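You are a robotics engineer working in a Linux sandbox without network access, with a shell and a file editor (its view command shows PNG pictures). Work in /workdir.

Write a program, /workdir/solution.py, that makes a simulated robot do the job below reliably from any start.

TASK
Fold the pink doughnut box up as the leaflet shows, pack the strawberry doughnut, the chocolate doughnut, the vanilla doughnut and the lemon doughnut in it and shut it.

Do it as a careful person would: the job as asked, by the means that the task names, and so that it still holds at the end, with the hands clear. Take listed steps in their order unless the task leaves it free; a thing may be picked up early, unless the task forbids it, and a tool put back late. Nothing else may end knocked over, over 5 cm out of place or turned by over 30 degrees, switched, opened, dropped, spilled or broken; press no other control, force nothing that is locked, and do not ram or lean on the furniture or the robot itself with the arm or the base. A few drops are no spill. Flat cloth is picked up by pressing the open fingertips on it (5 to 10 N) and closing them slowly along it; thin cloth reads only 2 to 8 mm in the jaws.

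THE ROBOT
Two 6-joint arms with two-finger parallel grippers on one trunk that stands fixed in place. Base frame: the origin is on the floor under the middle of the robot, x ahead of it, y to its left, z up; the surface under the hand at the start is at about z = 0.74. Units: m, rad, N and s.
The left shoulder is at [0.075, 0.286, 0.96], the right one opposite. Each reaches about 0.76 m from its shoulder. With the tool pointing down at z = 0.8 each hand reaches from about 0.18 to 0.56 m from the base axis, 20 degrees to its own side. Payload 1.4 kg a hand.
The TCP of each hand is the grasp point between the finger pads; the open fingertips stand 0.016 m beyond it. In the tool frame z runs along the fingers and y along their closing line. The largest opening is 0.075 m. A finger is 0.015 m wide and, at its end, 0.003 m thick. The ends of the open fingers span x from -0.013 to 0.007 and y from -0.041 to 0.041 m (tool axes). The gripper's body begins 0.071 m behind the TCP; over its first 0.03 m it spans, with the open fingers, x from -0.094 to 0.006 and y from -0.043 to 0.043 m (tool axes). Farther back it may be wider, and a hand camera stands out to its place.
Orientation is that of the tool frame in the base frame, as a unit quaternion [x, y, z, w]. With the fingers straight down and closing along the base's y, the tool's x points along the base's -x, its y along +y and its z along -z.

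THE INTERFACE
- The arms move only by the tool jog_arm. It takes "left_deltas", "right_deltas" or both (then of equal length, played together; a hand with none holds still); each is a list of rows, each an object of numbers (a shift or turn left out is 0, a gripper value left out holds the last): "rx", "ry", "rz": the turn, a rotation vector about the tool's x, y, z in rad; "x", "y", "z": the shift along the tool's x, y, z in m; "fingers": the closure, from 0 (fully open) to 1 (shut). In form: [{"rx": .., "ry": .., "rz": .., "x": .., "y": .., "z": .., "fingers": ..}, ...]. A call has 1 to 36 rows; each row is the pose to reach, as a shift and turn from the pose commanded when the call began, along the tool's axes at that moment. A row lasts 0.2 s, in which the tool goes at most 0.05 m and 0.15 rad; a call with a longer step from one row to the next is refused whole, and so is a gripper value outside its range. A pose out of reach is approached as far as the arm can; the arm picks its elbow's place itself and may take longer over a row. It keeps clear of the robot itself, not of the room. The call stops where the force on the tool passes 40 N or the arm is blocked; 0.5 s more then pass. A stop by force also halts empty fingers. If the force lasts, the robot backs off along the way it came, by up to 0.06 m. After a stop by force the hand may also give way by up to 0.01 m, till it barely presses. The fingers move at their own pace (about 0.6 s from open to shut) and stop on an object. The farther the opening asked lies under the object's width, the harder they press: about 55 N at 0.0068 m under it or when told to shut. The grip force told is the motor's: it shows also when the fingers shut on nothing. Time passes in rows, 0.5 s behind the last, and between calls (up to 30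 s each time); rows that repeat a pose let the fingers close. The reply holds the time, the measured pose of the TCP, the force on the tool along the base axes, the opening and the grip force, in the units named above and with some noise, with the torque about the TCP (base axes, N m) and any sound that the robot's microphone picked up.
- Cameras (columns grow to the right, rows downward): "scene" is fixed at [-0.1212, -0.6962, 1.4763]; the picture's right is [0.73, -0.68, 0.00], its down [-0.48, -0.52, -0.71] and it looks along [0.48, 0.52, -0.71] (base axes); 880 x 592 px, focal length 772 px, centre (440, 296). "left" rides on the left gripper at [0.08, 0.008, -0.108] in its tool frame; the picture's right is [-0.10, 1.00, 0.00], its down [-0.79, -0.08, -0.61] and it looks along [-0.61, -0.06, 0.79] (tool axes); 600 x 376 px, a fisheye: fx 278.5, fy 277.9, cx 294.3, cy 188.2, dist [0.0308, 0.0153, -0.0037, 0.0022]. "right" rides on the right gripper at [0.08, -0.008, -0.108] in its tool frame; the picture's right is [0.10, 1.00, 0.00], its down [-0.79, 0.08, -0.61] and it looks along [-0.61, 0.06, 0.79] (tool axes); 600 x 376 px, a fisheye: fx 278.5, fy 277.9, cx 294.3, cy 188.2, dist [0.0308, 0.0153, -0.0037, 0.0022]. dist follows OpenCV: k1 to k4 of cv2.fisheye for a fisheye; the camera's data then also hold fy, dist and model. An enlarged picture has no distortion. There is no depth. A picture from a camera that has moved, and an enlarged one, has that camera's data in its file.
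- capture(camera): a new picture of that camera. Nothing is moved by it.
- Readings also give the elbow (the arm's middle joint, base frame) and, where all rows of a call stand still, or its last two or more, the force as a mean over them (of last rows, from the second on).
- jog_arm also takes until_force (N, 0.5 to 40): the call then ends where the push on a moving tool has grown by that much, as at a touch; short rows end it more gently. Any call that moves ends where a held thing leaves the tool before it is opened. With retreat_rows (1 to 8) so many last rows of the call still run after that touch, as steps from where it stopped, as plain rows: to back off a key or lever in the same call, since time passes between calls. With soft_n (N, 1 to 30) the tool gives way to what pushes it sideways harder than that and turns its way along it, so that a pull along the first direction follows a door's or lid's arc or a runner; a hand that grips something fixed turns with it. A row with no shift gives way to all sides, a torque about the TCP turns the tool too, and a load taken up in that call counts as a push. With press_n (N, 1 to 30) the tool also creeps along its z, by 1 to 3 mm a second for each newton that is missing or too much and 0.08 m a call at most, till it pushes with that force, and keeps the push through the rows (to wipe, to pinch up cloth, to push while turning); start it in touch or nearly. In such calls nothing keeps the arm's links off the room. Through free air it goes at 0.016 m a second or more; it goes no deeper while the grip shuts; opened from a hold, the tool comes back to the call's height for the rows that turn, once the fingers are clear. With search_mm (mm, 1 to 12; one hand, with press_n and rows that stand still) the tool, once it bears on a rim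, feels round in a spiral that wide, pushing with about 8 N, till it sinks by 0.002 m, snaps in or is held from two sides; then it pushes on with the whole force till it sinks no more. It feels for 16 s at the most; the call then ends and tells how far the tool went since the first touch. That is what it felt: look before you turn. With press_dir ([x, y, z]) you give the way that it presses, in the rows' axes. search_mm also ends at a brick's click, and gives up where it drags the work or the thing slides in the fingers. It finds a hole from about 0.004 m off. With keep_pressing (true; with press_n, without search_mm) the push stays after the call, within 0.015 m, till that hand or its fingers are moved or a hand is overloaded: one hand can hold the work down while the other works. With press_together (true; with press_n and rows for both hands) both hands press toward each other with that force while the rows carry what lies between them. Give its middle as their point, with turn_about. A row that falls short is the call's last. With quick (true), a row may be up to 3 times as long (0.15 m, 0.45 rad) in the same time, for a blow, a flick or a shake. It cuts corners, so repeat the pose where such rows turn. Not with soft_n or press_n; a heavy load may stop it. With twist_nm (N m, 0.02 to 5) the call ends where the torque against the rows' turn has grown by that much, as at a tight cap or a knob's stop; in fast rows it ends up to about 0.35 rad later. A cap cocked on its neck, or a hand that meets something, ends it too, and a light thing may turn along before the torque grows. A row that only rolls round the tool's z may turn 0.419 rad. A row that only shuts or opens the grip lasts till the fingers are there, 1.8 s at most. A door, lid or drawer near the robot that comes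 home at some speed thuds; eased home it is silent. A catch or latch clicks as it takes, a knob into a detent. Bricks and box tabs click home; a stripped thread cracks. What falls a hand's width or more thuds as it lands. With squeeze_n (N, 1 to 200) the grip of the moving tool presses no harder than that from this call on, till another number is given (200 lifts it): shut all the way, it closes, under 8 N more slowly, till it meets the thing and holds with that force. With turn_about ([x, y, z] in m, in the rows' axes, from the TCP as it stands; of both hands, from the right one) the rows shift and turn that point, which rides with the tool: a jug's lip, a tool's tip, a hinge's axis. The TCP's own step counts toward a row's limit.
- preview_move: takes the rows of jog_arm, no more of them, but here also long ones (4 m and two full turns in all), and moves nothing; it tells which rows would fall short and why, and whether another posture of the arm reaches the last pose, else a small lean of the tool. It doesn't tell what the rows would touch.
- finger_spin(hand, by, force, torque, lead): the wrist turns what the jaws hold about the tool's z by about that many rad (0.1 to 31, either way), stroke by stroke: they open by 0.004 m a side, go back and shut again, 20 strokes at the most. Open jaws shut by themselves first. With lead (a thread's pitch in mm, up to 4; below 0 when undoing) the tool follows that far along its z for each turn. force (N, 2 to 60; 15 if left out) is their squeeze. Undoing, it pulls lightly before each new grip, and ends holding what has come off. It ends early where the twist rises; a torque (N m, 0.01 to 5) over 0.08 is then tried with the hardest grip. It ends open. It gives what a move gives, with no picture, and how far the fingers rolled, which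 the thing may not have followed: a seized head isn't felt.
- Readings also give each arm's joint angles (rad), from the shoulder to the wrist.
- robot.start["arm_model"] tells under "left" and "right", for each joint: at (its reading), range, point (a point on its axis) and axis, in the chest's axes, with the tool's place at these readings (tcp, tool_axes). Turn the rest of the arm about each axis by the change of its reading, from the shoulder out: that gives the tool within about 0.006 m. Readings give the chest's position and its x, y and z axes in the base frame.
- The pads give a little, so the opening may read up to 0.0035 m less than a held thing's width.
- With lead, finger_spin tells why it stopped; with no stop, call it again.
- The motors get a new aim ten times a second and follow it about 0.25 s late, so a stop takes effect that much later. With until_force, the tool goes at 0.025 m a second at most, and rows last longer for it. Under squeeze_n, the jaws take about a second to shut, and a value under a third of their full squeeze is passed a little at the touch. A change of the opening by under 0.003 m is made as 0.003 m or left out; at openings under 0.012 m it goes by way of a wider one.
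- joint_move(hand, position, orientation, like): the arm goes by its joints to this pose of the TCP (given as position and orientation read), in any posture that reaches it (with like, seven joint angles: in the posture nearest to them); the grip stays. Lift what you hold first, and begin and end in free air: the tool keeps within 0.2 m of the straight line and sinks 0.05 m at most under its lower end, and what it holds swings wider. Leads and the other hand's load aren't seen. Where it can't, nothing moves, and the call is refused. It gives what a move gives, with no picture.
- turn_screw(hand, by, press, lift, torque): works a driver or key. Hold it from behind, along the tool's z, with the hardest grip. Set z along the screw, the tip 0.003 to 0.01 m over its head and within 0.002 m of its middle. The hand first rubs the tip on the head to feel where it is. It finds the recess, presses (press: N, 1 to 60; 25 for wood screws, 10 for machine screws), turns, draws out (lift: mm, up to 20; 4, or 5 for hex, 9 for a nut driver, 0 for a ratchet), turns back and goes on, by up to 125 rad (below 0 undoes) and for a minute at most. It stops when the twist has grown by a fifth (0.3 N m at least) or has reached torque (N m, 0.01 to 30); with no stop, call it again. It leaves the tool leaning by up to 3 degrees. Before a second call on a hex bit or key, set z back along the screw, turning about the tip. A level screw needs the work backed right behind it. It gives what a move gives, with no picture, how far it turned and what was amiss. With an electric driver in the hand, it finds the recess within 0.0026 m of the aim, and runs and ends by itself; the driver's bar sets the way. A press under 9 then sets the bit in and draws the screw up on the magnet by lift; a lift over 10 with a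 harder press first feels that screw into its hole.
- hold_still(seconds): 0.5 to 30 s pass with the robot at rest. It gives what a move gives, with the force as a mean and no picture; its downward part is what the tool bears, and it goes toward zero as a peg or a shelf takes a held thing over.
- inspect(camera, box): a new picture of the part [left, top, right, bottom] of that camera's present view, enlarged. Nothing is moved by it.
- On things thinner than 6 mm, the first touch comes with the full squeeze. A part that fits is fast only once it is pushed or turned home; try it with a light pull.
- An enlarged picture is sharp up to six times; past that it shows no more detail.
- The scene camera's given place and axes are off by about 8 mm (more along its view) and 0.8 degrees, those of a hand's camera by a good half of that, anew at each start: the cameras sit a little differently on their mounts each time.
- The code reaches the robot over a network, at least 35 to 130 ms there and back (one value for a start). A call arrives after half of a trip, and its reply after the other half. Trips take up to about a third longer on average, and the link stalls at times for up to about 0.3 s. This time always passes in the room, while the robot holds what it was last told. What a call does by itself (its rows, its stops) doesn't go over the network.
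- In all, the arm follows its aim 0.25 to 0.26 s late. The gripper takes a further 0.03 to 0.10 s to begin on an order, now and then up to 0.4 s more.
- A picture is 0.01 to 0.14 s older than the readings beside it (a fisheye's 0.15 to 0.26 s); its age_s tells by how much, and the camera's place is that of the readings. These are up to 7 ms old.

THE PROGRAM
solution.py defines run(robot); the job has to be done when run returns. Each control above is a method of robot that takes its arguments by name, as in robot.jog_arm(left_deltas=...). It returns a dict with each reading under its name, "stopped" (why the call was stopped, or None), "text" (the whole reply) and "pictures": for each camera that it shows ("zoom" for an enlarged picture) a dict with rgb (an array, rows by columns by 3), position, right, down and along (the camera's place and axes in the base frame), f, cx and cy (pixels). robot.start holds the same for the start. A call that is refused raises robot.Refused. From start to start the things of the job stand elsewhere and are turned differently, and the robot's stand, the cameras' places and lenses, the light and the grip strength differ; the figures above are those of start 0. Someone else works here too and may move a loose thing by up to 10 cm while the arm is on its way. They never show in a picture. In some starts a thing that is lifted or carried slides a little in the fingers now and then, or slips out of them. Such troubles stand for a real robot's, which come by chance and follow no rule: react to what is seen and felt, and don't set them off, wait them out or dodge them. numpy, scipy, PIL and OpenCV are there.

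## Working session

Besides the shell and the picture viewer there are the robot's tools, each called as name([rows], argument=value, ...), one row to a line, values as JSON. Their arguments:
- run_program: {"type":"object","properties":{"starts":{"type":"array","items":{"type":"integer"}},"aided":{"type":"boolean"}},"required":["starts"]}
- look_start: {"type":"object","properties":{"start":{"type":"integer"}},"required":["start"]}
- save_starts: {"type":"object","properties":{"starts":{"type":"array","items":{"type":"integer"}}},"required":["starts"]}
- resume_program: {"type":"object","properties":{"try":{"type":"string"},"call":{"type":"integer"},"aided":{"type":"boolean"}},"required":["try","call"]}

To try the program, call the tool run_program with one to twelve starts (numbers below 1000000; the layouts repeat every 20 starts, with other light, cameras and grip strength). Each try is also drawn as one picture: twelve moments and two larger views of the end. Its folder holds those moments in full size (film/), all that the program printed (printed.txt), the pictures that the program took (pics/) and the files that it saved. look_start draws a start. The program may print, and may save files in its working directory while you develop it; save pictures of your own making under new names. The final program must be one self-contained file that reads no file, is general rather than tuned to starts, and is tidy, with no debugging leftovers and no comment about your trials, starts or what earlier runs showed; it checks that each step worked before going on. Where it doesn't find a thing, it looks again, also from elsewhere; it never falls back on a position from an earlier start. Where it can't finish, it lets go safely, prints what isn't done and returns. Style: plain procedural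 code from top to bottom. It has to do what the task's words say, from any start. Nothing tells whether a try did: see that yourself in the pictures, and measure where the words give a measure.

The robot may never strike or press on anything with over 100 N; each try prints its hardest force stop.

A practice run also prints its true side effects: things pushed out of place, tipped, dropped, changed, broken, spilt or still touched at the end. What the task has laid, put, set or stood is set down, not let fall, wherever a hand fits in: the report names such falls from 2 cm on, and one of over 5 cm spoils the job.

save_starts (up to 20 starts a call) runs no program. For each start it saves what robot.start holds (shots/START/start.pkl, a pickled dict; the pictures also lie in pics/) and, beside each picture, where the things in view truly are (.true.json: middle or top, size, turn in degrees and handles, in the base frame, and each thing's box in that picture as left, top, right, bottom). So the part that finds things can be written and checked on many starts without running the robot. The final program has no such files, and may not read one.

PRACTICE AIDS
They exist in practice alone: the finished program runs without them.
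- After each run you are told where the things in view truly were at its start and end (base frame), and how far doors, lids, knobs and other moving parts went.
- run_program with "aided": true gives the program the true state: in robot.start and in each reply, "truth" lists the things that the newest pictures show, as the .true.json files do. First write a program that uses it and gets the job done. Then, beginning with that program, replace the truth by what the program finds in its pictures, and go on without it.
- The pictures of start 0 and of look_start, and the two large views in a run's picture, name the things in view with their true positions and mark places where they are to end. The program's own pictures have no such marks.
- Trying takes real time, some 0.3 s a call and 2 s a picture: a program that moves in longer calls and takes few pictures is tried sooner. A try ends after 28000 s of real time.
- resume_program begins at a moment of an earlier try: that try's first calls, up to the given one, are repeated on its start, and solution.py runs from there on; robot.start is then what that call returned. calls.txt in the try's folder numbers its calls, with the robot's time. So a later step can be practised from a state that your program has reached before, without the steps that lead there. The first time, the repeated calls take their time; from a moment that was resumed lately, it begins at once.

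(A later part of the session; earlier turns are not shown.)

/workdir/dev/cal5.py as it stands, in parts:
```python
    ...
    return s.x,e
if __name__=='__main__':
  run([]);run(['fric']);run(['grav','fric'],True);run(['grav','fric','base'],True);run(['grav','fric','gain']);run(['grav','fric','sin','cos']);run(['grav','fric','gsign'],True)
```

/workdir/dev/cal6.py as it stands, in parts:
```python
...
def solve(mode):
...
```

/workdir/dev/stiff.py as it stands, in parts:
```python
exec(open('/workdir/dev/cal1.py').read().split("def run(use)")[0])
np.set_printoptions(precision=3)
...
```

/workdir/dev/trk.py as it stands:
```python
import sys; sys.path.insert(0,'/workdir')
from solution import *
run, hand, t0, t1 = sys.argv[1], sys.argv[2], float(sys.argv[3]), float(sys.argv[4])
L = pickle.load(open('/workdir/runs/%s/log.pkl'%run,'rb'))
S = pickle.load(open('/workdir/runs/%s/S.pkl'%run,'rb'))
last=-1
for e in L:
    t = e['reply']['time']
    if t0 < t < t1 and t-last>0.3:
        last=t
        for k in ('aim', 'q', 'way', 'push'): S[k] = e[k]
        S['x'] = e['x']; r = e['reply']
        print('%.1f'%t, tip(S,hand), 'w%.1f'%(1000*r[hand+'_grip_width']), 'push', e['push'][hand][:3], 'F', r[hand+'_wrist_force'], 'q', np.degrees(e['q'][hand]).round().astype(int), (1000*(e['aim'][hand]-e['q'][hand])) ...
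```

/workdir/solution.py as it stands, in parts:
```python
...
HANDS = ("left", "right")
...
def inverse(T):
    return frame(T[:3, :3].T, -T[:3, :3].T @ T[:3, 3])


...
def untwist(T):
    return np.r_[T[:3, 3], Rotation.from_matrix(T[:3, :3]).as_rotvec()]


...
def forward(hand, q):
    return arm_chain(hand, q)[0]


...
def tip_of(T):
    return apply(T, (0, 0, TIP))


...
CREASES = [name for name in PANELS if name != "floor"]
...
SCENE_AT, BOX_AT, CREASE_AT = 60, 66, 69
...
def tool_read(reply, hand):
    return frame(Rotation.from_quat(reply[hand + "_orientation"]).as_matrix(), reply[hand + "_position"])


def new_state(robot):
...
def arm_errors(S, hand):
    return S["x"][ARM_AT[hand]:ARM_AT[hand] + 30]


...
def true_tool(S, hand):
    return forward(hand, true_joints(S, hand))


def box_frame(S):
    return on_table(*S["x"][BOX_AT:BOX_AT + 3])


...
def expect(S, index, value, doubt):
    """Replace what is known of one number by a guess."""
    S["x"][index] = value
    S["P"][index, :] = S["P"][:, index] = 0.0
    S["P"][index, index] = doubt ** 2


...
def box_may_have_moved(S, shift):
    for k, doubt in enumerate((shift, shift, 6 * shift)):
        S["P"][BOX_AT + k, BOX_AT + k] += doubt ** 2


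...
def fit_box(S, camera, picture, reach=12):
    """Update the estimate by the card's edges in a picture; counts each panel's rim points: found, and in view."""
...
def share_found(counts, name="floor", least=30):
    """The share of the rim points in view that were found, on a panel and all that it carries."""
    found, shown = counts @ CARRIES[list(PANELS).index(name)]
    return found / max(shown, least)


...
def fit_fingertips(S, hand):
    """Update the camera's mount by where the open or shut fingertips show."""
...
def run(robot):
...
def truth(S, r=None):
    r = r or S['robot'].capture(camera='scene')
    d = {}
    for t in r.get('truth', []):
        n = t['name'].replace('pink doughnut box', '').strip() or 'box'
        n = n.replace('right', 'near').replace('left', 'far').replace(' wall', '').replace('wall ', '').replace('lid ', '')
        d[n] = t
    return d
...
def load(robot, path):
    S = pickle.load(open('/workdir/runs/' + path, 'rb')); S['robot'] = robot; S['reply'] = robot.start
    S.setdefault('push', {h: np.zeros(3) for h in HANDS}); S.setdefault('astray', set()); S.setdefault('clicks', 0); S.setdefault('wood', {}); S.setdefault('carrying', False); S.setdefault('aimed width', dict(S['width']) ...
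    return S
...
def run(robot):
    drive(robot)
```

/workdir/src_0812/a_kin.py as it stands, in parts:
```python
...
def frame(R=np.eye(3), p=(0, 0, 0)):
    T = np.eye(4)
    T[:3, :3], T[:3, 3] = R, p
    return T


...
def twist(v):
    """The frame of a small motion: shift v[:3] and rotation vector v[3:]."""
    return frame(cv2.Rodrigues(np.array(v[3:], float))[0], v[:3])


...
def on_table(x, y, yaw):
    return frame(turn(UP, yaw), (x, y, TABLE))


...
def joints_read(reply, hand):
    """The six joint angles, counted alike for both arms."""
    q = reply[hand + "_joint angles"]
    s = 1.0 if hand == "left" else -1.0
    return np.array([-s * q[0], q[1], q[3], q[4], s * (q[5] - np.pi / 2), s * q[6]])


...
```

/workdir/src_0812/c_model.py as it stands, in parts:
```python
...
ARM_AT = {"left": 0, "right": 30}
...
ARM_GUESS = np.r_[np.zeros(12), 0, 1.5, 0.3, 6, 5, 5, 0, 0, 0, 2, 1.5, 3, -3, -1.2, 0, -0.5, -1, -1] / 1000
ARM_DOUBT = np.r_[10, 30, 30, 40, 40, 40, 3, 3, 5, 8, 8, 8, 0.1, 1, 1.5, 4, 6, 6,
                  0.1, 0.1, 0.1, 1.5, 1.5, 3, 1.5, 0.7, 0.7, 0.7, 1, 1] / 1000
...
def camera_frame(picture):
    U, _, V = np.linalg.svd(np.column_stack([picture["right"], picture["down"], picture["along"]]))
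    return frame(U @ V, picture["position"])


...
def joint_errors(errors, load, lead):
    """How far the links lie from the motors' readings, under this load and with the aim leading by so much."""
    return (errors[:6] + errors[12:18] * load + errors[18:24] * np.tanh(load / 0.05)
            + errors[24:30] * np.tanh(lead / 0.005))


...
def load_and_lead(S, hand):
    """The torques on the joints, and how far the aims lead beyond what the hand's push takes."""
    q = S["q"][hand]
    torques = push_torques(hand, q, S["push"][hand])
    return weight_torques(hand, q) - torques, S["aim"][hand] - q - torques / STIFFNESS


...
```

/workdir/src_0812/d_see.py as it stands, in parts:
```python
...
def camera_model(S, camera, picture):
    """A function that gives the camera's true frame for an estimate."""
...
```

```bash
cd /workdir; ls shots | tr '\n' ' '; ls shots/0 shots/0/pics; cat > a.py <<'E'
import pickle, json, glob, sys
from solution import *
class R: pass
out=[]
for k in sorted(int(d.split('/')[1]) for d in glob.glob('shots/*')):
    r=R(); r.start=pickle.load(open('shots/%d/start.pkl'%k,'rb'))
    t=json.load(open(glob.glob('shots/%d/pics/*scene.true.json'%k)[0]))
    t=t if isinstance(t,list) else t.get('things',t)
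    b=[v for v in t if v['name']=='pink doughnut box'][0]
    S=new_state(r)
    for i,(v,s) in enumerate(zip((*b['centre'][:2], np.radians((b['yaw']+360)%360-180)),(0.0005,0.0005,0.005))): expect(S,BOX_AT+i,v,s)
    line='%2d'%k
    for h in ('scene','right','left'):
        x,P=S['x'].copy(),S['P'].copy()
        best=None
        for tries in range(3):
            c=fit_box(S,h,r.start['pictures'][h],40)
            if share_found(c)>0.9: break
            S['P']=P.copy()
        if h=='scene': line+=' sc %.2f'%share_found(c); continue
        T=true_tool(S,h); T0=tool_read(r.start,h)
        line+=' | %.2f %3d %s %s'%(share_found(c),c[1].sum(),1000*(T[:3,3]-T0[:3,3]),np.degrees(untwist(T@inverse(T0))[3:]))
    print(line)
E
python3 a.py
```

```text
0 1 10 11 12 13 14 15 16 17 18 19 2 3 4 5 6 7 8 9 shots/0:
pics
start.pkl

shots/0/pics:
000_left.json
000_left.png
000_left.true.json
000_right.json
000_right.png
000_right.true.json
000_scene.json
000_scene.png
000_scene.true.json
 0 sc 0.99 | 0.99 497 [4.2 1.5 0.8] [ 0.9 -4.4 -3.5] | 0.99 327 [-0.5 -0.5 -1.6] [ 0.7  0.2 -0.6]
 1 sc 1.00 | 0.99 540 [-1.7  2.7 -1.2] [ 0.6  1.2 -1.1] | 0.99 280 [-1.3  2.4 -1.7] [0.8 1.6 1.1]
 2 sc 0.79 | 0.99 443 [ 1.1 -0.7 -1. ] [-1.5 -1.6  0.6] | 1.00 356 [-4.5 -6.6  3.6] [-3.  -0.3 -2.4]
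 3 sc 0.87 | 0.99 391 [2.9 7.3 2.1] [ 2.6 -2.5 -1.4] | 0.99 307 [ 3.  -1.  -0.1] [-0.   0.3 -2.7]
 4 sc 0.81 | 1.00 325 [ 9.5  4.7 -3.1] [ 0.1 -2.8  2.5] | 1.00 267 [ 3.1  2.8 -4.4] [ 3.2 -0.1  0.3]
 5 sc 1.00 | 1.00 408 [ 1.2 -3.6 -2.4] [-0.9 -0.   1.2] | 1.00 235 [-2.6  1.8 -0.3] [0.9 3.4 0.4]
 6 sc 1.00 | 0.99 399 [-1.4 -0.7 -1.6] [ 0.9  2.  -0.7] | 0.97 238 [ 0.9  5.2 -6.7] [ 1.5 -0.5 -2.6]
 7 sc 0.99 | 0.98 382 [10.7  5.  -4.7] [ 1.7 -3.   1.6] | 1.00 375 [ 4.7 -3.5 -5.9] [-0.1 -1.7 -2.4]
 8 sc 0.85 | 0.99 239 [ 2.1 -0.5 -5.2] [-0.4 -0.8  1.2] | 1.00 204 [-0.9 10.7 -5.1] [ 3.7  1.6 -1.2]
 9 sc 0.99 | 0.99 267 [0.9 1.4 4.3] [ 1.  -2.2 -3.6] | 0.99 172 [-2.5  3.  -1.6] [1.9 1.  0.5]
10 sc 0.71 | 0.98 316 [-3.7 -7.1 -5.1] [-2.5  2.1  1.5] | 0.99 198 [ 2.5 -4.3 -1.8] [-1.6 -1.8 -0.9]
11 sc 0.92 | 0.99 324 [ 4.   1.5 -3.1] [-1.2 -0.2 -0.9] | 0.99 233 [-3.  -1.3 -0.2] [-0.7  1.1 -2.9]
12 sc 1.00 | 0.99 430 [-1.3  0.1 -0.1] [-0.  -0.1 -1.3] | 0.98 275 [-0.7 -1.6 -3.5] [-0.4  1.8 -0.3]
13 sc 0.76 | 0.99 344 [ 1.7 -3.7 -5.9] [-1.9 -1.1 -1. ] | 0.98 179 [ 2.6 -0.6 -2.9] [ 0.2 -2.7  1.5]
14 sc 0.99 | 0.99 356 [ 2.4 -3.9 -3.8] [-1.5 -0.3 -0.9] | 0.98 314 [-0.1 -1.5  7.7] [-0.7  0.   1.9]
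15 sc 0.80 | 0.99 315 [ 2.1 -0.9 -6.6] [-1.  -1.1  2.4] | 1.00 250 [ 0.9 -1.1  2. ] [ 0.2 -0.9  2.1]
16 sc 0.87 | 0.99 419 [ 1.2  4.  -3.8] [ 0.9 -1.5  1.5] | 0.98 367 [ 3.  -0.7 -5.3] [0.7 0.  2.8]
17 sc 0.83 | 0.99 365 [ 6.9 -8.5 -5.8] [-2.9 -0.5  3.1] | 0.96 251 [-0.5  6.  -1.6] [ 2.6  0.1 -1.7]
18 sc 0.89 | 0.99 495 [  1.6 -10.6  -6.4] [-3.6  1.1 -0. ] | 0.98 244 [ 6.   1.4 -0.1] [ 2.  -0.4 -2.2]
19 sc 1.00 | 1.00 521 [-1.4  0.1 -4.4] [0.7 3.5 0.2] | 1.00 360 [-1.5 -8.4  0.4] [-2.2 -1.4  1.7]
```

```bash
cd /workdir; python3 dev/trk.py 066_start19 left 424 442 | cut -c1-170; python3 -c "
import pickle
L=pickle.load(open('runs/066_start19/log.pkl','rb')); print(len(L), L[5].keys(), L[5]['reply'].keys())"; cat runs/066_start19/pics/017_right.json | head -c 900
```

```text
425.9 [  9.7 201.6  36.5] w0.0 push [0. 0. 0.] F [0.5, 0.0, 1.2] q [-37  54  81  20 -30  43] [ -1  14  20 -11 -12  11] 
427.8 [  8.9 206.    4.6] w0.0 push [0. 0. 0.] F [-1.4, 1.5, 1.9] q [-38  59  81  16 -30  44] [ -4  17   8 -16  14  14] 
428.6 [  9.9 197.7   3.4] w0.0 push [0. 0. 0.] F [-4.4, 3.2, 1.9] q [-39  60  79  17 -30  44] [ -7  16 -11  11  15  19] 
429.4 [ 10.7 192.    3.3] w0.0 push [-0.  -0.3 -0.1] F [-2.8, 4.6, 2.4] q [-39  61  77  18 -29  45] [-14  21 -17  -1  10  22] 
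430.4 [ 10.4 191.6   3.5] w0.0 push [ 0.1 -1.5 -0.6] F [-0.4, 3.7, -1.0] q [-39  61  76  19 -29  46] [-17 -27 -15  -3   2  19] 
431.2 [ 10.4 191.7   4.4] w0.0 push [ 0.  -2.2 -0.2] F [-0.4, 2.7, -1.9] q [-39  60  76  19 -29  46] [-22 -43 -20   5 -27  22] 
432.0 [ 10.  186.4  20.1] w0.0 push [-0.2 -2.4  1. ] F [0.1, 3.8, -0.5] q [-40  59  75  21 -29  46] [-21 -39 -21  -6 -44  26] 
432.8 [  9.6 181.2  30.8] w0.0 push [-0.3 -2.8  1.4] F [1.0, 1.6, -2.1] q [-40  58  75  22 -29  47] [-20 -39 -29   5 -50  19] 
433.6 [  9.6 174.   40.4] w0.0 push [-0.4 -2.9  1.8] F [0.6, 2.3, -2.8] q [-41  58  72  24 -29  47] [-20 -47 -16  -5 -33  25] 
434.4 [  9.6 168.6  48.2] w0.0 push [-0.6 -2.6  2.2] F [0.8, 2.4, -3.4] q [-41  58  70  25 -29  47] [-20 -50 -19   0 -28  28] 
435.3 [  6.6 159.1  59.5] w0.0 push [-0.8 -2.3  2.7] F [0.8, 2.1, -2.8] q [-42  57  68  28 -29  48] [-17 -46 -16 -10 -27  27] 
436.1 [  5.4 152.8  68. ] w0.0 push [-0.6 -2.2  2.6] F [-1.7, 2.4, -1.5] q [-42  57  66  29 -29  49] [-16 -24 -26 -11 -17  25] 
437.4 [  5.7 143.6  78.9] w6.1 push [-0.1 -2.7  2.1] F [-3.3, 5.0, 0.1] q [-43  58  64  31 -29  50] [-14  14 -22 -15  -4  16] 
438.7 [  3.1 130.2  85.3] w9.9 push [ 0.4 -3.2  1. ] F [-4.7, 5.1, 0.0] q [-44  58  61  31 -29  50] [ -6  20 -14   1  14  12] 
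439.5 [ 10.3 130.   79.1] w16.0 push [ 0.8 -2.3  0. ] F [-5.4, 5.3, -0.1] q [-44  60  60  31 -27  50] [  2  21 -20  19  19  14] 
440.3 [ 14.2 128.1  77.3] w22.1 push [ 0.6 -1.7 -0.3] F [-5.5, 5.0, 0.3] q [-44  61  58  32 -27  51] [-12  23 -18  20  16  14] 
441.1 [  7.8 119.1  74.1] w27.9 push [ 0.1 -1.5 -0.6] F [-5.6, 4.9, 0.4] q [-45  63  55  33 -27  51] [ -8  21 -16  16  15  11] 
266 dict_keys(['reply', 'aim', 'q', 'way', 'push', 'x']) dict_keys(['stopped', 'time', 'left_position', 'left_orientation', 'left_wrist_force', 'left_mean force', 'left_torque', 'left_grip_width', 'left_gripper_force', 'left_joint angles', 'left_elbow', 'right_position', 'right_orientation', 'right_wrist_force', 'right_mean force', 'right_torque', 'right_grip_width', 'right_gripper_force', 'right_joint angles', 'right_elbow', "right joints allow a turn about the tool's z of", 'chest position', 'chest axes', 'truth'])
{"position": [0.3122, -0.3988, 0.9373], "right": [-0.9896, -0.1309, -0.0596], "down": [-0.1407, 0.7964, 0.5882], "along": [-0.0295, 0.5905, -0.8065], "f": 278.5, "cx": 294.3, "cy": 188.2, "fy": 277.9, "dist": [0.0308, 0.0153, -0.0037, 0.0022], "model": "fisheye", "age_s": 0.229}
```

```bash
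cd /workdir; cat > dev/replay.py <<'E'
import pickle, json, glob, sys, os
sys.path.insert(0,'/workdir')
import solution as M
from solution import *
from PIL import Image
def pic(f):
    p=json.load(open(f)); p={k:(np.array(v) if isinstance(v,list) else v) for k,v in p.items()}
    p['rgb']=np.array(Image.open(f[:-4]+'png').convert('RGB')); return p
class R:
    def inspect(s,**k): return {'pictures':{'zoom':s.zoom}}
def replay(run, use_truth, tmax=1e9, verbose=True, prior=None):
    L=pickle.load(open('/workdir/runs/%s/log.pkl'%run,'rb'))
    r=R(); r.start=dict(pickle.load(open('/workdir/shots/%s/start.pkl'%run.split('start')[1],'rb')))
    r.start['pictures']={c:pic('/workdir/runs/%s/pics/000_%s.json'%(run,c)) for c in ('scene','left','right')}
    S=M.new_state(r)
    if prior: prior(S)
    def tb(e):
        b=truth(S,e['reply']).get('box')
        return b and np.r_[b['centre'][:2], np.radians((b['yaw']+360)%360-180)]
    b=tb(L[0])
    for i,s in enumerate((0.0005,0.0005,0.005) if use_truth else (0.03,0.03,0.1)): expect(S,BOX_AT+i,b[i],s)
    for c in ('right','scene','left'):
        P=S['P'].copy()
        for _ in range(3):
            if share_found(fit_box(S,c,r.start['pictures'][c],40))>0.9: break
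            S['P']=P.copy()
    files=[f for f in sorted(glob.glob('/workdir/runs/%s/pics/*.json'%run)) if '000_' not in f and 'scene' not in f and 'true' not in f]
    k=0; last=b; rec=[]; hand=None; done=-1
    def touches(a,b):
        for e in L[a:b]:
            for h in HANDS:
                if e['push'][h][2]<-4 and np.linalg.norm(e['push'][h][3:])<1e-9 or False:
                    pass
    for f in files:
        p=pic(f); cam=f.split('_')[-1][:-5]; found=None
        for j in range(k,len(L)):
            for h in (HANDS if cam=='zoom' else [cam]):
                if np.linalg.norm((tool_read(L[j]['reply'],h)@S['mount'][h])[:3,3]-p['position'])<0.0006 and (cam!='zoom' or h==hand): found=j,h
            if found: break
        if not found: continue
        k,hand=found; e=L[k]
        if e['reply']['time']>tmax: break
        for key in ('aim','q','way','push'): S[key]=e[key]
        S['width']={h:e['reply'][h+'_grip_width'] for h in HANDS}
        if cam=='zoom':
            r.zoom=p; ok=fit_fingertips(S,hand)
            if verbose: print('tips',hand,ok, 1000*arm_errors(S,hand)[6:12])
            continue
        nxt=L[min(k+1,len(L)-1)]; b=tb(nxt)
        if b is None: continue
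        if np.abs(b-last).max()>0.0001:
            S['x'][BOX_AT:BOX_AT+3]+=b-last; box_may_have_moved(S,0.003); last=b
            if use_truth:
                for i,s in enumerate((0.0007,0.0007,0.006)): expect(S,BOX_AT+i,b[i],s)
        elif e['reply']['time']>22 and not use_truth: box_may_have_moved(S,0.002)
        for i,n in enumerate(CREASES):
            if abs(nxt['x'][CREASE_AT+i]-S['x'][CREASE_AT+i])>0.03: expect(S,CREASE_AT+i,nxt['x'][CREASE_AT+i],0.05)
        before=inverse(box_frame(S))@true_tool(S,hand)
        c=fit_box(S,hand,p,12 if e['reply']['time']>22 and hand=='right' else 28)
        T=true_tool(S,hand); T0=forward(hand,S['q'][hand])
        after=inverse(box_frame(S))@T
        if verbose: print('%3.0f %-5s %.2f'%(e['reply']['time'],hand,share_found(c)),'tcp err',1000*(T[:3,3]-T0[:3,3]),'box err',1000*(S['x'][BOX_AT:BOX_AT+2]-b[:2]),'jump',1000*(tip_of(after)-tip_of(before)))
        rec.append((k,hand,S['x'].copy(),S['P'].copy(),1000*(S['x'][BOX_AT:BOX_AT+2]-b[:2]),1000*(tip_of(after)-tip_of(before))))
    if verbose:
        for h in HANDS: print(h,np.round(1000*arm_errors(S,h).reshape(5,6),1).tolist())
    return S,L,rec
if __name__=='__main__':
    replay(sys.argv[1],int(sys.argv[2]),float(sys.argv[3]))
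E
python3 dev/replay.py 066_start19 1 430 | awk 'NR%2==1 || /tips|\[\[/'; python3 dev/replay.py 066_start12 1 400 | awk 'NR%3==1 || /tips|\[\[/'
```

```text
  9 right 1.00 tcp err [-11.    3.4   6.7] box err [-0.1  0.1] jump [-8.2  3.8 17.7]
tips right False [-2.   5.1 14.8 -7.5  2.   6.9]
298 right 1.00 tcp err [-15.3  -0.9   5.7] box err [-0.5  0.8] jump [ 0.8 -2.1  0.9]
380 right 0.97 tcp err [-15.2  -5.7   4.9] box err [-0.6  1.1] jump [-0.5 -0.8  0.1]
414 right 0.99 tcp err [-15.8  -7.3   5.4] box err [-0.2  1.1] jump [ 0.4 -1.6  0.2]
left [[-14.1, -41.2, 38.6, -51.2, -16.0, 50.9], [-1.1, -6.1, -5.1, -3.7, -1.2, -2.5], [0.0, 1.1, 0.8, 6.0, 5.0, 5.0], [0.0, -0.0, 0.0, 2.0, 1.5, 3.0], [-3.0, -1.2, 0.0, -0.5, -1.0, -1.0]]
right [[-5.1, 3.6, 5.4, 74.8, 15.6, 12.1], [-4.0, 7.6, 18.6, -8.5, 7.5, 8.6], [-0.0, -1.4, -1.0, 4.6, 3.9, 5.1], [-0.0, 0.0, 0.0, 1.2, 0.9, 3.7], [-2.1, -0.1, 0.4, -1.2, -1.6, -0.7]]
  9 right 1.00 tcp err [-0.1 -0.4 -0.3] box err [-0.   0.1] jump [ 1.8 -1.6 -0.5]
tips right True [-0.2 -0.9 -2.2  0.2 -1.7 -0.5]
200 left  1.00 tcp err [-0.3  6.  -8. ] box err [-0.3 -0.3] jump [2.8 4.6 1.3]
tips left True [-0.5  1.   3.7 -1.7  0.4  1.8]
208 left  0.99 tcp err [ 0.2  4.6 -5.8] box err [-0.3 -0.6] jump [-0.9  0.4  1.2]
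tips left True [ 0.1  1.2  5.1  0.4 -3.5  0.3]
251 right 1.00 tcp err [ 0.2  1.3 -0.1] box err [-0.5 -0.9] jump [0.5 0.5 0.1]
365 right 0.97 tcp err [ 0.3  0.2 -1.1] box err [0.1 0.4] jump [ 0.1 -0.8 -1. ]
left [[14.3, 17.5, -15.9, 24.4, -17.5, -24.3], [0.1, 1.2, 5.0, 0.3, -3.5, 0.2], [0.0, 0.4, 0.1, 6.0, 5.6, 5.0], [0.0, 0.0, -0.0, 3.1, 1.2, 3.0], [-3.9, -1.7, 0.3, -0.5, -1.0, -1.4]]
right [[-3.0, -9.8, 2.3, -1.8, 2.6, -26.7], [-0.4, -1.6, -2.4, -4.6, 0.3, -3.9], [0.0, 1.2, 0.3, 4.1, 3.7, 5.1], [0.0, -0.0, 0.0, 1.5, -0.1, 3.3], [-3.8, -1.5, -0.6, -0.7, -2.3, -1.5]]
```

```bash
cd /workdir; python3 - <<'E'
s=open('dev/replay.py').read()
a=s.index("        for j in range(k,len(L)):"); b=s.index("        if not found: continue")
s=s[:a]+"""        for j in range(k,min(k+45,len(L))):
            for h in ([hand] if cam=='zoom' else [cam]):
                if np.linalg.norm((tool_read(L[j]['reply'],h)@S['mount'][h])[:3,3]-p['position'])<0.0012 and not found: found=j,h
"""+s[b:]
open('dev/replay.py','w').write(s)
E
python3 dev/replay.py 066_start19 1 430;  python3 dev/replay.py 066_start19 0 30
```

```text
  9 right 1.00 tcp err [-11.    3.4   6.7] box err [-0.1  0.1] jump [-8.2  3.8 17.7]
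 19 right 1.00 tcp err [-13.    5.8  -1.8] box err [-0.8 -0.1] jump [-0.8  3.  -3.1]
tips right False [-2.   5.1 14.8 -7.5  2.   6.9]
left [[-12.0, -41.4, 38.5, -51.1, -16.5, 45.9], [-0.6, -5.9, -4.5, -3.6, -1.3, -2.8], [0.0, 1.1, 0.8, 6.0, 5.0, 5.0], [0.0, -0.0, 0.0, 2.0, 1.5, 3.0], [-3.0, -1.2, 0.0, -0.5, -1.0, -1.0]]
right [[-4.8, 16.1, -11.6, 70.4, 20.1, 11.5], [-2.0, 5.1, 14.8, -7.5, 2.0, 6.9], [-0.0, -0.9, -0.5, 6.6, 3.2, 5.0], [-0.0, 0.0, -0.0, 1.9, 0.7, 3.0], [-0.1, -1.1, 0.9, -0.5, -1.3, -0.4]]
  9 right 1.00 tcp err [-11.6   3.4   4.8] box err [-4.5  0.1] jump [-4.3  4.1 16.5]
 19 right 1.00 tcp err [-16.4   4.2  -2.7] box err [-12.6  -1.7] jump [ 4.7  2.4 -2.4]
tips right True [-1.5 -0.3  6.5  0.5  2.7  3.5]
left [[-21.5, -54.7, 59.3, -56.7, -17.2, 47.6], [-1.6, -8.6, -7.5, -5.1, -1.9, -2.3], [0.0, 1.0, 1.0, 6.0, 5.0, 5.0], [0.0, -0.0, 0.0, 2.0, 1.5, 3.0], [-3.0, -1.2, 0.0, -0.5, -1.0, -1.0]]
right [[-13.3, -4.5, 5.8, 55.7, 23.7, 7.4], [-1.5, -0.3, 6.5, 0.5, 2.7, 3.5], [-0.0, 0.5, 0.2, 6.6, 3.2, 5.0], [-0.0, -0.0, 0.0, 2.0, 0.7, 3.1], [-2.5, -1.3, 0.1, -0.5, -0.8, -0.8]]
```

```bash
cd /workdir; cat > a.py <<'E'
import sys; sys.path.insert(0,'dev')
from replay import *
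for run in ('066_start19','066_start12'):
    L=pickle.load(open('runs/%s/log.pkl'%run,'rb'))
    st=pickle.load(open('shots/%s/start.pkl'%run.split('start')[1],'rb'))
    calls=[l.split() for l in open('runs/%s/calls.txt'%run)]
    shots=[float(c[1]) for c in calls if c[3] in('capture','inspect')]
    files=[f for f in sorted(glob.glob('runs/%s/pics/*.json'%run)) if '000_' not in f]
    print(len(shots),len(files))
    for f,t in list(zip(files,shots))[:26]:
        cam=f.split('_')[-1][:-5]
        if cam not in HANDS: continue
        p=json.load(open(f)); e=[e for e in L if e['reply']['time']<=t][-1]
        m=inverse(tool_read(st,cam))@camera_frame(st['pictures'][cam])
        C=tool_read(e['reply'],cam)@m
        print(f[-14:],t,e['reply']['time'],1000*untwist(inverse(C)@camera_frame(p)), 1000*m[:3,3])
E
python3 a.py
```

```text
75 75
004_right.json 9.2 9.1 [-0.1  0.2  0.1 -0.3  0.7 -1.4] [  81.    -7.2 -108. ]
007_right.json 14.0 13.9 [-0.2  1.5  1.   3.   1.7 -1.9] [  81.    -7.2 -108. ]
011_right.json 19.6 19.4 [-0.3  0.1 -0.4 -1.   2.  -0.9] [  81.    -7.2 -108. ]
017_right.json 25.9 25.8 [-0.1  1.4  0.7  3.1  1.8  0.7] [  81.    -7.2 -108. ]
026_right.json 36.7 36.6 [0.2 1.5 1.1 5.1 2.3 0.7] [  81.    -7.2 -108. ]
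038_right.json 55.4 55.3 [ 0.5  1.6  0.9  4.6 -0.3  0.3] [  81.    -7.2 -108. ]
050_right.json 73.8 73.7 [-0.1  1.4  0.9  3.3  0.9  0.1] [  81.    -7.2 -108. ]
057_right.json 81.6 81.5 [-0.   1.5  0.9  4.5  0.7 -0.4] [  81.    -7.2 -108. ]
072_right.json 101.5 101.4 [ 0.4  1.4  0.8  3.5 -1.1 -0.1] [  81.    -7.2 -108. ]
087_right.json 133.0 132.9 [-1.7  0.7  0.2 -1.7  2.8  2.5] [  81.    -7.2 -108. ]
089_right.json 136.5 136.4 [-1.8  0.2  0.3 -2.3  1.9  1.2] [  81.    -7.2 -108. ]
100_right.json 156.6 156.4 [-1.6  0.6  0.2 -1.4  3.2  1.4] [  81.    -7.2 -108. ]
114_right.json 178.5 178.3 [-1.7  0.6 -0.1 -1.7  2.9  2.4] [  81.    -7.2 -108. ]
127_right.json 203.7 203.6 [-1.7  0.7  0.2  0.1  3.   2. ] [  81.    -7.2 -108. ]
/135_left.json 217.2 217.1 [-0.5  0.  -0.5  0.   3.4  1.9] [  80.     8.2 -107.1]
/145_left.json 233.3 233.2 [-0.5  0.5 -0.4  1.4  2.  -1.4] [  80.     8.2 -107.1]
150_right.json 243.4 243.3 [ 0.3  1.2  0.9  3.9 -0.4  0.4] [  81.    -7.2 -108. ]
162_right.json 268.0 267.9 [-0.2  0.1 -0.4 -0.9  0.3  1.2] [  81.    -7.2 -108. ]
164_right.json 273.3 273.2 [-1.8  0.7  0.5 -0.1  2.5  2.3] [  81.    -7.2 -108. ]
176_right.json 298.2 298.1 [-0.3 -0.2 -0.1 -2.2 -1.  -0.3] [  81.    -7.2 -108. ]
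52 52
004_right.json 8.7 8.6 [ 0.5  0.1 -0.1  0.3 -1.  -1. ] [  80.4   -8.2 -108.1]
007_right.json 13.6 13.4 [ 1.   0.6 -0.   1.2 -0.3 -0.6] [  80.4   -8.2 -108.1]
011_right.json 19.1 19.0 [-0.1  0.1  0.  -1.   0.7 -0.7] [  80.4   -8.2 -108.1]
016_right.json 24.7 24.6 [-0.1  0.5  1.  -0.1 -1.2  1.4] [  80.4   -8.2 -108.1]
028_right.json 42.6 42.5 [-0.8  0.7  0.8  0.3  1.7  2. ] [  80.4   -8.2 -108.1]
040_right.json 61.2 61.1 [-0.6  0.8  0.8  0.7  1.9 -1.1] [  80.4   -8.2 -108.1]
052_right.json 79.0 78.9 [-0.3  0.8  0.9 -0.   0.1 -0.7] [  80.4   -8.2 -108.1]
068_right.json 111.8 111.7 [ 0.9  0.3  0.4  0.9  0.7 -1.2] [  80.4   -8.2 -108.1]
070_right.json 115.4 115.3 [ 1.3  0.1  0.2  1.7  0.2 -0.7] [  80.4   -8.2 -108.1]
082_right.json 135.7 135.6 [ 1.4  0.4  0.4  1.8 -3.1 -0.3] [  80.4   -8.2 -108.1]
093_right.json 156.0 155.9 [ 1.2  0.1  0.3  0.5 -0.7 -1.4] [  80.4   -8.2 -108.1]
100_right.json 165.3 165.2 [ 1.2  0.4  0.4  2.5 -0.6  0.4] [  80.4   -8.2 -108.1]
113_right.json 191.0 190.8 [ 1.5  0.5  0.   1.7 -2.3  0.8] [  80.4   -8.2 -108.1]
/118_left.json 200.1 200.0 [-0.4 -0.1  0.1  1.   0.8  0.2] [  80.     8.1 -107.6]
/121_left.json 205.1 204.9 [-0.4  0.1  0.1  1.2 -0.7  0.1] [  80.     8.1 -107.6]
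/124_left.json 208.6 208.5 [-0.4  0.1  0.2  2.  -0.   0.7] [  80.     8.1 -107.6]
/126_left.json 214.8 214.7 [-0.1  0.2 -0.1  2.3 -0.6 -0.9] [  80.     8.1 -107.6]
132_right.json 225.1 225.0 [ 1.2 -0.   0.3  0.3 -0.6 -0.9] [  80.4   -8.2 -108.1]
144_right.json 250.9 250.8 [ 0.3 -0.3  0.1 -0.8 -0.2 -1. ] [  80.4   -8.2 -108.1]
146_right.json 256.1 256.0 [-0.3  0.6  0.5  1.4 -0.7 -0.7] [  80.4   -8.2 -108.1]
```

```bash
cd /workdir; python3 - <<'E'
s=open('dev/replay.py').read()
a=s.index("    files=[f for"); b=s.index("        k,hand=found")
s=s[:a]+"""    times=[float(l.split()[1]) for l in open('/workdir/runs/%s/calls.txt'%run) if l.split()[3] in ('capture','inspect')]
    files=[f for f in sorted(glob.glob('/workdir/runs/%s/pics/*.json'%run)) if '000_' not in f and 'true' not in f]
    last=b; rec=[]; hand=None
    for f,t in zip(files,times):
        cam=f.split('_')[-1][:-5]
        if cam=='scene': continue
        p=pic(f)
        if cam=='zoom' and p['position'][2]>1.3: continue
        found=max(j for j,e in enumerate(L) if e['reply']['time']<=t), hand if cam=='zoom' else cam
"""+s[b:]
open('dev/replay.py','w').write(s)
E
python3 dev/replay.py 066_start19 1 430
```

```text
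  9 right 1.00 tcp err [-11.    3.4   6.7] box err [-0.1  0.1] jump [-8.2  3.8 17.7]
 14 right 0.99 tcp err [-0.9 -0.8  3.3] box err [-0.5  0.4] jump [10.2 -6.9  5. ]
tips right False [-3.7 -0.6 10.8  2.6  6.3  3.6]
 19 right 1.00 tcp err [-3.8  4.7 -1.7] box err [-1.7  0.1] jump [-1.   2.7 -2.4]
tips right True [-1.7  0.   7.1  2.7 -0.1 10. ]
 26 right 0.98 tcp err [-4.1  2.7 -2.6] box err [-2.2  0.2] jump [ 1.4 -0.6  0. ]
 37 right 0.99 tcp err [-1.8  3.5 -1.2] box err [-1.4  1.1] jump [ 2.7 -2.9  0.5]
 55 right 0.99 tcp err [-3.4  2.  -2.4] box err [-1.8  1.5] jump [ 0.6 -0.5 -0. ]
 74 right 0.94 tcp err [-3.1  1.7 -2.5] box err [-0.6  0.8] jump [ 0.9 -2.3  0. ]
 82 right 0.98 tcp err [-1.7  2.6 -1.4] box err [-0.8  1.4] jump [-0.  -1.2 -0.1]
101 right 0.98 tcp err [-2.7  1.4 -2.6] box err [-0.8  0.8] jump [ 1.1 -0.9 -0. ]
133 right 0.96 tcp err [-1.   4.5  0.8] box err [-1.2 -1.7] jump [ 1.8  2.1 -0.5]
136 right 0.99 tcp err [-3.   1.2 -0.9] box err [-1.8 -1.7] jump [ 0.1 -0.2  1.4]
156 right 1.00 tcp err [-3.   1.3 -0.5] box err [-1.  -0.1] jump [0.9 1.7 0.5]
178 right 0.99 tcp err [-2.9  1.3 -0.1] box err [-0.9 -0.1] jump [1.  1.2 0.3]
204 right 0.97 tcp err [-3.3  3.2 -1.7] box err [-0.6  0.3] jump [ 0.8 -0.4  0.6]
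217 left  0.99 tcp err [-10.   -9.8  -0.7] box err [-0.6  0.6] jump [-0.4 -3.8 -4.3]
tips left False [-0.2 -4.9 -7.2  6.6  6.7 -0.1]
233 left  0.97 tcp err [ -4.6 -10.   -0.6] box err [-0.9 -0.1] jump [ 1.   1.8 -0. ]
tips left True [ 0.2 -4.9 -5.6  7.   1.9 -5.8]
243 right 0.55 tcp err [-2.8  1.3 -1. ] box err [-0.4 -1.2] jump [0.7 1.8 0.3]
268 right 0.97 tcp err [-2.5  4.5  1.9] box err [-0.7 -1.7] jump [-0.5  1.1  0.2]
273 right 0.53 tcp err [-3.9  1.2  1.2] box err [-1.3 -1.8] jump [ 0.9 -0.3  0.1]
298 right 0.99 tcp err [-4.1  1.3  1.7] box err [-1.5  2.6] jump [ 2.2 -3.4  0.2]
312 right 0.51 tcp err [0.7 2.7 1.3] box err [-1.8 -0.3] jump [ 3.9 -1.   0.1]
335 right 0.97 tcp err [-0.9  5.1 -0.2] box err [-1.4 -3.2] jump [-2.   4.4 -0.4]
340 right 0.14 tcp err [-2.8  0.2 -1.4] box err [-1.5 -3.1] jump [0.3 0.  0. ]
363 right 0.55 tcp err [-3.3  1.8 -0. ] box err [-1.7 -2.9] jump [ 0.4 -0.1 -0. ]
380 right 0.34 tcp err [-2.8  1.2  1.3] box err [-1.7 -2.9] jump [-0.1 -0.1  0. ]
396 right 0.37 tcp err [-2.7  0.9  1.4] box err [-0.6  0.2] jump [ 1.3 -0.2  0.1]
414 right 0.28 tcp err [-2.6  0.7  1.5] box err [-0.4  0.2] jump [ 0.9 -0.3  0.1]
426 left  1.00 tcp err [-5.  -6.3  3. ] box err [-0.6 -0.8] jump [1.8 1.9 0. ]
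left [[-12.8, -60.9, 47.8, -79.3, -10.4, 38.8], [0.4, -4.8, -6.3, 6.4, 0.4, -2.6], [-0.0, 3.4, 2.0, -0.2, 5.3, 5.2], [-0.0, -0.0, 0.0, 0.5, 0.9, 4.0], [-4.8, -1.1, 0.2, -0.2, -0.8, -1.7]]
right [[-4.1, 66.7, -72.8, 71.2, 24.6, -5.3], [-1.8, -0.9, 6.3, 0.9, 4.7, -7.5], [-0.0, -3.6, 4.1, 11.1, 0.0, 4.8], [-0.0, 0.0, -0.0, -0.7, -2.9, 2.0], [-3.8, -1.9, -0.4, -1.0, -0.2, -2.0]]
```

```bash
cd /workdir; for d in runs/*; do n=$(ls $d/pics/*_right.json $d/pics/*_left.json 2>/dev/null | wc -l); c=$(grep -c -E 'capture|inspect' $d/calls.txt); p=$(ls $d/pics/*.json | grep -v true | wc -l); [ -f $d/log.pkl ] && [ $((p-3)) -eq $c ] && echo -n "$(basename $d):$n "; done; echo
python3 - <<'E'
s=open('dev/replay.py').read()
s=s.replace("""        c=fit_box(S,hand,p,12 if e['reply']['time']>22 and hand=='right' else 28)
""","""        x0,P0=S['x'].copy(),S['P'].copy()
        c=fit_box(S,hand,p,12 if e['reply']['time']>22 and hand=='right' else 28)
        if share_found(c)<0.88: S['x'],S['P']=x0,P0; continue
""")
open('dev/replay.py','w').write(s)
E
cat > a.py <<'E'
import sys; sys.path.insert(0,'dev')
from replay import *
for run in sys.argv[1:]:
    x=None
    for it in range(2):
        def prior(S):
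            for h in HANDS:
                for j in range(6): expect(S,ARM_AT[h]+j,0 if x is None else x[ARM_AT[h]+j],0.1)
        S,L,rec=replay(run,1,430,False,prior); x=S['x']
    print(run,len(rec),'jump rms',np.sqrt(np.mean([r[5]**2 for r in rec[3:]],axis=0)))
    for h in HANDS:
        if sum(r[1]==h for r in rec)<3: continue
        print(' ',h,np.round(1000*arm_errors(S,h).reshape(5,6),1).tolist())
        errs=[]
        for e in [L[0]]+[L[r[0]] for r in rec if r[1]==h]:
            q=e['q'][h] if e is not L[0] else joints_read(pickle.load(open('shots/%s/start.pkl'%run.split('start')[1],'rb')),h)
            errs.append(1000*(forward(h,q+arm_errors(S,h)[:6])[:3,3]-forward(h,q)[:3,3]))
        print('   offsets only: start',errs[0],'work mean',np.mean(errs[1:],axis=0),'sd',np.std(errs[1:],axis=0))
E
python3 a.py 066_start19 066_start12 066_start8
```

```text
004_start2:46 041_start2:2 047_start2:2 054_start17:15 054_start4:16 057_start0:18 066_start12:33 066_start19:35 066_start8:15 
066_start19 20 jump rms [2.4 2.3 2. ]
  left [[-13.7, -68.5, 55.1, -83.6, -9.2, 40.5], [0.4, -4.6, -5.9, 7.7, 0.4, -1.2], [-0.0, 3.8, 1.7, -0.4, 5.5, 5.2], [-0.0, -0.0, 0.0, 0.5, 1.0, 3.8], [-4.6, -1.1, 0.1, -0.2, -0.8, -1.6]]
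   offsets only: start [  1.4 -10.7   8.5] work mean [ -1.9 -14.1  24.6] sd [2.4 1.7 1. ]
  right [[-4.6, 63.9, -73.3, 72.5, 25.4, 4.4], [-0.9, -0.9, 6.7, 1.7, -0.4, 0.2], [-0.0, -3.3, 4.1, 11.5, 0.7, 4.7], [-0.0, 0.0, -0.0, -0.2, -2.5, 1.6], [-4.9, -1.6, 0.0, -0.9, -0.5, -2.4]]
   offsets only: start [1.3 3.1 3.2] work mean [ 1.3  2.5 -3.6] sd [2.3 0.7 3.1]
066_start12 28 jump rms [0.6 0.8 0.9]
  left [[17.5, 20.7, -17.6, 24.3, -18.5, -28.9], [0.2, 1.2, 4.8, -0.5, -4.3, 0.4], [0.0, 0.2, 0.4, 6.0, 5.9, 5.0], [0.0, 0.0, -0.0, 3.5, 1.5, 3.1], [-4.4, -1.6, 0.2, -0.4, -1.1, -1.5]]
   offsets only: start [ 0.2  3.2 -0.2] work mean [ 3.   4.9 -4.9] sd [0.7 0.7 0.7]
  right [[-2.9, -22.8, 12.8, -17.4, 1.7, -28.1], [0.1, 0.4, -2.7, 8.3, -3.2, -2.9], [-0.0, 1.6, 1.0, 1.0, 1.0, 4.8], [-0.0, -0.0, 0.0, 1.8, -1.1, 1.9], [-3.6, -0.4, -0.6, -0.7, -1.1, -1.3]]
   offsets only: start [0.9 1.1 3.1] work mean [2.5 0.6 4.8] sd [1.1 1.1 1.3]
066_start8 13 jump rms [0.2 0.5 0.1]
  right [[10.7, -17.3, 7.1, -11.6, -7.8, 21.7], [-0.9, -1.8, 4.9, 3.6, -2.7, -0.7], [-0.0, 1.4, 0.1, 2.8, 1.7, 4.8], [-0.0, -0.0, 0.0, 0.5, 0.1, 2.3], [-3.0, -0.9, -0.1, -0.5, -1.6, -1.2]]
   offsets only: start [-0.5  0.6  2.3] work mean [2.7 2.  2.3] sd [0.5 0.6 1. ]ls: cannot access 'runs/015_start2/pics/*.json': No such file or directory
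```

```bash
cd /workdir; cat > dev/poses.py <<'E'
import sys; sys.path.insert(0,'/workdir/dev')
from replay import *
def poses(run,tmax=430):
    L=pickle.load(open('/workdir/runs/%s/log.pkl'%run,'rb'))
    r=R(); r.start=dict(pickle.load(open('/workdir/shots/%s/start.pkl'%run.split('start')[1],'rb')))
    r.start['pictures']={c:pic('/workdir/runs/%s/pics/000_%s.json'%(run,c)) for c in ('scene','left','right')}
    S0=M.new_state(r); out=[]
    times=[float(l.split()[1]) for l in open('/workdir/runs/%s/calls.txt'%run) if l.split()[3] in ('capture','inspect')]
    files=[f for f in sorted(glob.glob('/workdir/runs/%s/pics/*.json'%run)) if '000_' not in f and 'true' not in f]
    for f,t in [('/workdir/runs/%s/pics/000_%s.json'%(run,h),0) for h in HANDS]+list(zip(files,times)):
        h=f.split('_')[-1][:-5]
        if h not in HANDS or t>tmax: continue
        k=max([0]+[j for j,e in enumerate(L) if e['reply']['time']<=t]); e=L[k]; nxt=L[min(k+1,len(L)-1)]
        S=dict(S0); S['x']=nxt['x'].copy(); S['P']=np.eye(len(S['x']))*1e-12
        if t:
            for key in ('aim','q','way','push'): S[key]=e[key]
        else: S['x'][BOX_AT:]=L[0]['x'][BOX_AT:]; S['x'][:60]=L[0]['x'][:60]
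        d=truth(S,nxt['reply']); b=d.get('box')
        if not b: continue
        b=np.r_[b['centre'][:2], np.radians((b['yaw']+360)%360-180)]
        for i,n in enumerate(CREASES): expect(S,CREASE_AT+i,S['x'][CREASE_AT+i],0.03 if abs(S['x'][CREASE_AT+i])>0.05 else 0.004)
        p=pic(f); a=ARM_AT[h]+6
        for reach in (28,5):
            for i in range(6): expect(S,a+i,S['x'][a+i],0.02 if i<3 else 0.06)
            c=fit_box(S,h,p,reach)
        if share_found(c)<0.9: continue
        C=inverse(box_frame(S))@camera_model(S,h,p)(S['x'])
        load,lead=load_and_lead(S,h)
        out.append(dict(t=t,hand=h,C=C,cov=S['P'][a:a+6,a:a+6].copy(),box=b,q=S['q'][h],load=load,lead=lead,way=S['way'][h],n=c[0].sum(),read=camera_frame(p)))
    return out
if __name__=='__main__':
    D=pickle.load(open('dev/poses.pkl','rb')) if os.path.exists('dev/poses.pkl') else {}
    for run in sys.argv[1:]:
        D[run]=poses(run); print(run,len(D[run]))
    pickle.dump(D,open('dev/poses.pkl','wb'))
E
python3 dev/poses.py 066_start19 066_start12 066_start8 054_start17 054_start4 057_start0 2>&1 | tail -8
cat > dev/batch.py <<'E'
import sys; sys.path.insert(0,'/workdir/dev')
from replay import *
from scipy.optimize import least_squares
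D=pickle.load(open('/workdir/dev/poses.pkl','rb'))
def fit(O,h,extra,show=False):
    O=[o for o in O if o['hand']==h]
    boxes=sorted({tuple(o['box']) for o in O}); mount=frame(np.eye(3),(0,0,0))
    st=pickle.load(open('/workdir/shots/0/start.pkl','rb'))
    m=inverse(tool_read(st,h))@camera_frame(st['pictures'][h]); m[:3,3]=(0.08,0.008 if h=='left' else -0.008,-0.108)
    g=ARM_GUESS.copy(); s=ARM_DOUBT.copy(); s[:6]=0.1; s[12:]*=2
    ne=len(extra(O[0],None)); qm=np.mean([o['q'] for o in O],axis=0)
    def res(v,raw=False):
        e=v[:30]; out=[]
        for o in O:
            k=boxes.index(tuple(o['box'])); B=on_table(*(o['box']+v[30+ne+3*k:33+ne+3*k]))
            q=o['q']+joint_errors(e,o['load'],o['lead'])
            if ne: q=q+extra(o,qm)[1].T@v[30:30+ne] if False else q+sum(x*w for x,w in zip(v[30:30+ne],extra(o,qm)))
            d=untwist(inverse(forward(h,q)@m@twist(e[6:12]))@B@o['C'])
            out.append(d if raw else np.linalg.solve(np.linalg.cholesky(o['cov']),d))
        if raw: return np.array(out)
        return np.r_[np.ravel(out),(e-g)/s,v[30:30+ne]/0.03,v[30+ne:]/np.tile([0.0004,0.0004,0.003],len(boxes))]
    r=least_squares(res,np.r_[g,np.zeros(ne+3*len(boxes))],x_scale=0.001,max_nfev=8)
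    print(' ',h,len(O),'chi2/n %.2f'%(2*r.cost/6/len(O)),'rms',1000*np.sqrt(np.mean(res(r.x,1)**2,axis=0)),np.round(1000*r.x[:30+ne].reshape(-1,6)).astype(int).tolist())
    if show:
        for o,d in zip(O,res(r.x,1)): print('   ',o['t'],np.degrees(o['q']).round(),1000*d,1000*np.sqrt(np.diag(o['cov'])))
    return r.x
none=lambda o,qm:[]
gain=lambda o,qm:[np.eye(6)[j]*(o['q'][j]-(0 if qm is None else qm[j])) for j in range(6)]
if __name__=='__main__':
    for run,O in D.items():
        print(run)
        for ex in (none,gain): fit(O,'right',ex)
E
python3 dev/batch.py
```

```text
066_start19 30
066_start12 31
066_start8 15
054_start17 14
054_start4 16
057_start0 18
066_start19
  right 26 chi2/n 12.67 rms [3.2 2.9 2.  6.3 4.9 4.1] [[-12, 51, -66, 87, 27, 17], [0, -5, 8, -2, -3, -2], [0, -3, 1, 35, 12, 5], [0, 0, 0, -1, -10, 5], [-6, -1, 0, -1, -1, -2]]
  right 26 chi2/n 7.03 rms [2.  1.9 1.1 5.3 4.5 7.9] [[-12, 20, -94, 94, 27, 17], [0, -4, 8, -4, -4, -3], [0, 3, 6, 15, 4, 1], [0, 0, 0, -5, -10, -19], [-2, -2, 0, -1, 0, 2], [-34, -39, 8, -13, -28, -2]]
066_start12
  right 25 chi2/n 1.67 rms [0.9 1.5 0.8 5.8 2.8 2.3] [[-3, -24, 10, -16, 1, -29], [0, 0, -2, 8, -5, -3], [0, 2, 2, -2, 3, 4], [0, 0, 0, 3, -2, 0], [-4, -1, -1, -1, -1, -2]]
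  right 25 chi2/n 1.49 rms [0.8 1.4 0.9 5.5 2.4 2.4] [[-3, -3, 25, -22, 1, -29], [0, 1, -4, 8, -4, -3], [0, -1, -1, -1, 5, 4], [0, 0, 0, 3, -1, -2], [-3, 0, -1, -1, -1, -1], [-5, 8, -9, -3, 4, 0]]
066_start8
  right 14 chi2/n 0.64 rms [0.7 1.4 0.6 4.2 2.  1.5] [[8, -15, -1, -13, -7, 20], [-2, -1, 5, 4, -4, -1], [0, 1, 2, 0, -1, 5], [0, 0, 0, -1, 0, 1], [-3, 0, 0, 0, -2, -1]]
  right 14 chi2/n 0.52 rms [0.6 1.2 0.6 4.  1.7 1.9] [[8, -6, 8, -14, -5, 20], [-2, -1, 4, 5, -5, -2], [0, -1, 0, 4, 4, 5], [0, 0, 0, 0, 2, 4], [-4, -1, 0, 0, -2, -1], [4, 5, -8, -8, 13, 3]]
054_start17
  right 1 chi2/n 0.16 rms [0. 0. 0. 0. 0. 0.] [[-11, 34, -38, 21, -44, 65], [0, 0, 0, 0, 0, -1], [0, 2, 0, 6, 5, 5], [0, 0, 0, 2, 2, 3], [-3, -1, 0, 0, -1, -1]]
  right 1 chi2/n 0.16 rms [0. 0. 0. 0. 0. 0.] [[-11, 34, -38, 21, -44, 65], [0, 0, 0, 0, 0, -1], [0, 2, 0, 6, 5, 5], [0, 0, 0, 2, 2, 3], [-3, -1, 0, -1, -1, -1], [0, 0, 0, 0, 0, 0]]
054_start4
  right 1 chi2/n 0.08 rms [0.  0.  0.  0.1 0.  0. ] [[25, -11, 5, -49, -32, 22], [0, 0, 0, 0, 0, 0], [0, 1, 0, 6, 5, 5], [0, 0, 0, 2, 2, 3], [-3, -1, 0, 0, -1, -1]]
  right 1 chi2/n 0.08 rms [0.  0.  0.  0.1 0.  0. ] [[25, -11, 5, -49, -32, 22], [0, 0, 0, 0, 0, 0], [0, 1, 0, 6, 5, 5], [0, 0, 0, 2, 2, 3], [-3, -1, 0, 0, -1, -1], [0, 0, 0, 0, 0, 0]]
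057_start0
  right 17 chi2/n 4.80 rms [2.4 2.2 1.9 7.  4.7 5.4] [[11, -99, 89, -97, -16, -66], [-4, 2, -1, 2, -7, 0], [0, 5, -2, 1, 8, 5], [0, 0, 0, 1, 2, 5], [-3, -1, -2, -1, -1, 0]]
  right 17 chi2/n 3.53 rms [1.6 1.8 1.6 5.5 5.  5.5] [[13, -32, 117, -106, -18, -68], [-4, 3, -2, 2, -6, 1], [0, -4, -7, 5, 2, 6], [0, 0, 0, 3, 0, 7], [-3, -1, -2, -1, -1, 0], [23, 53, -18, -3, 1, 1]]
```

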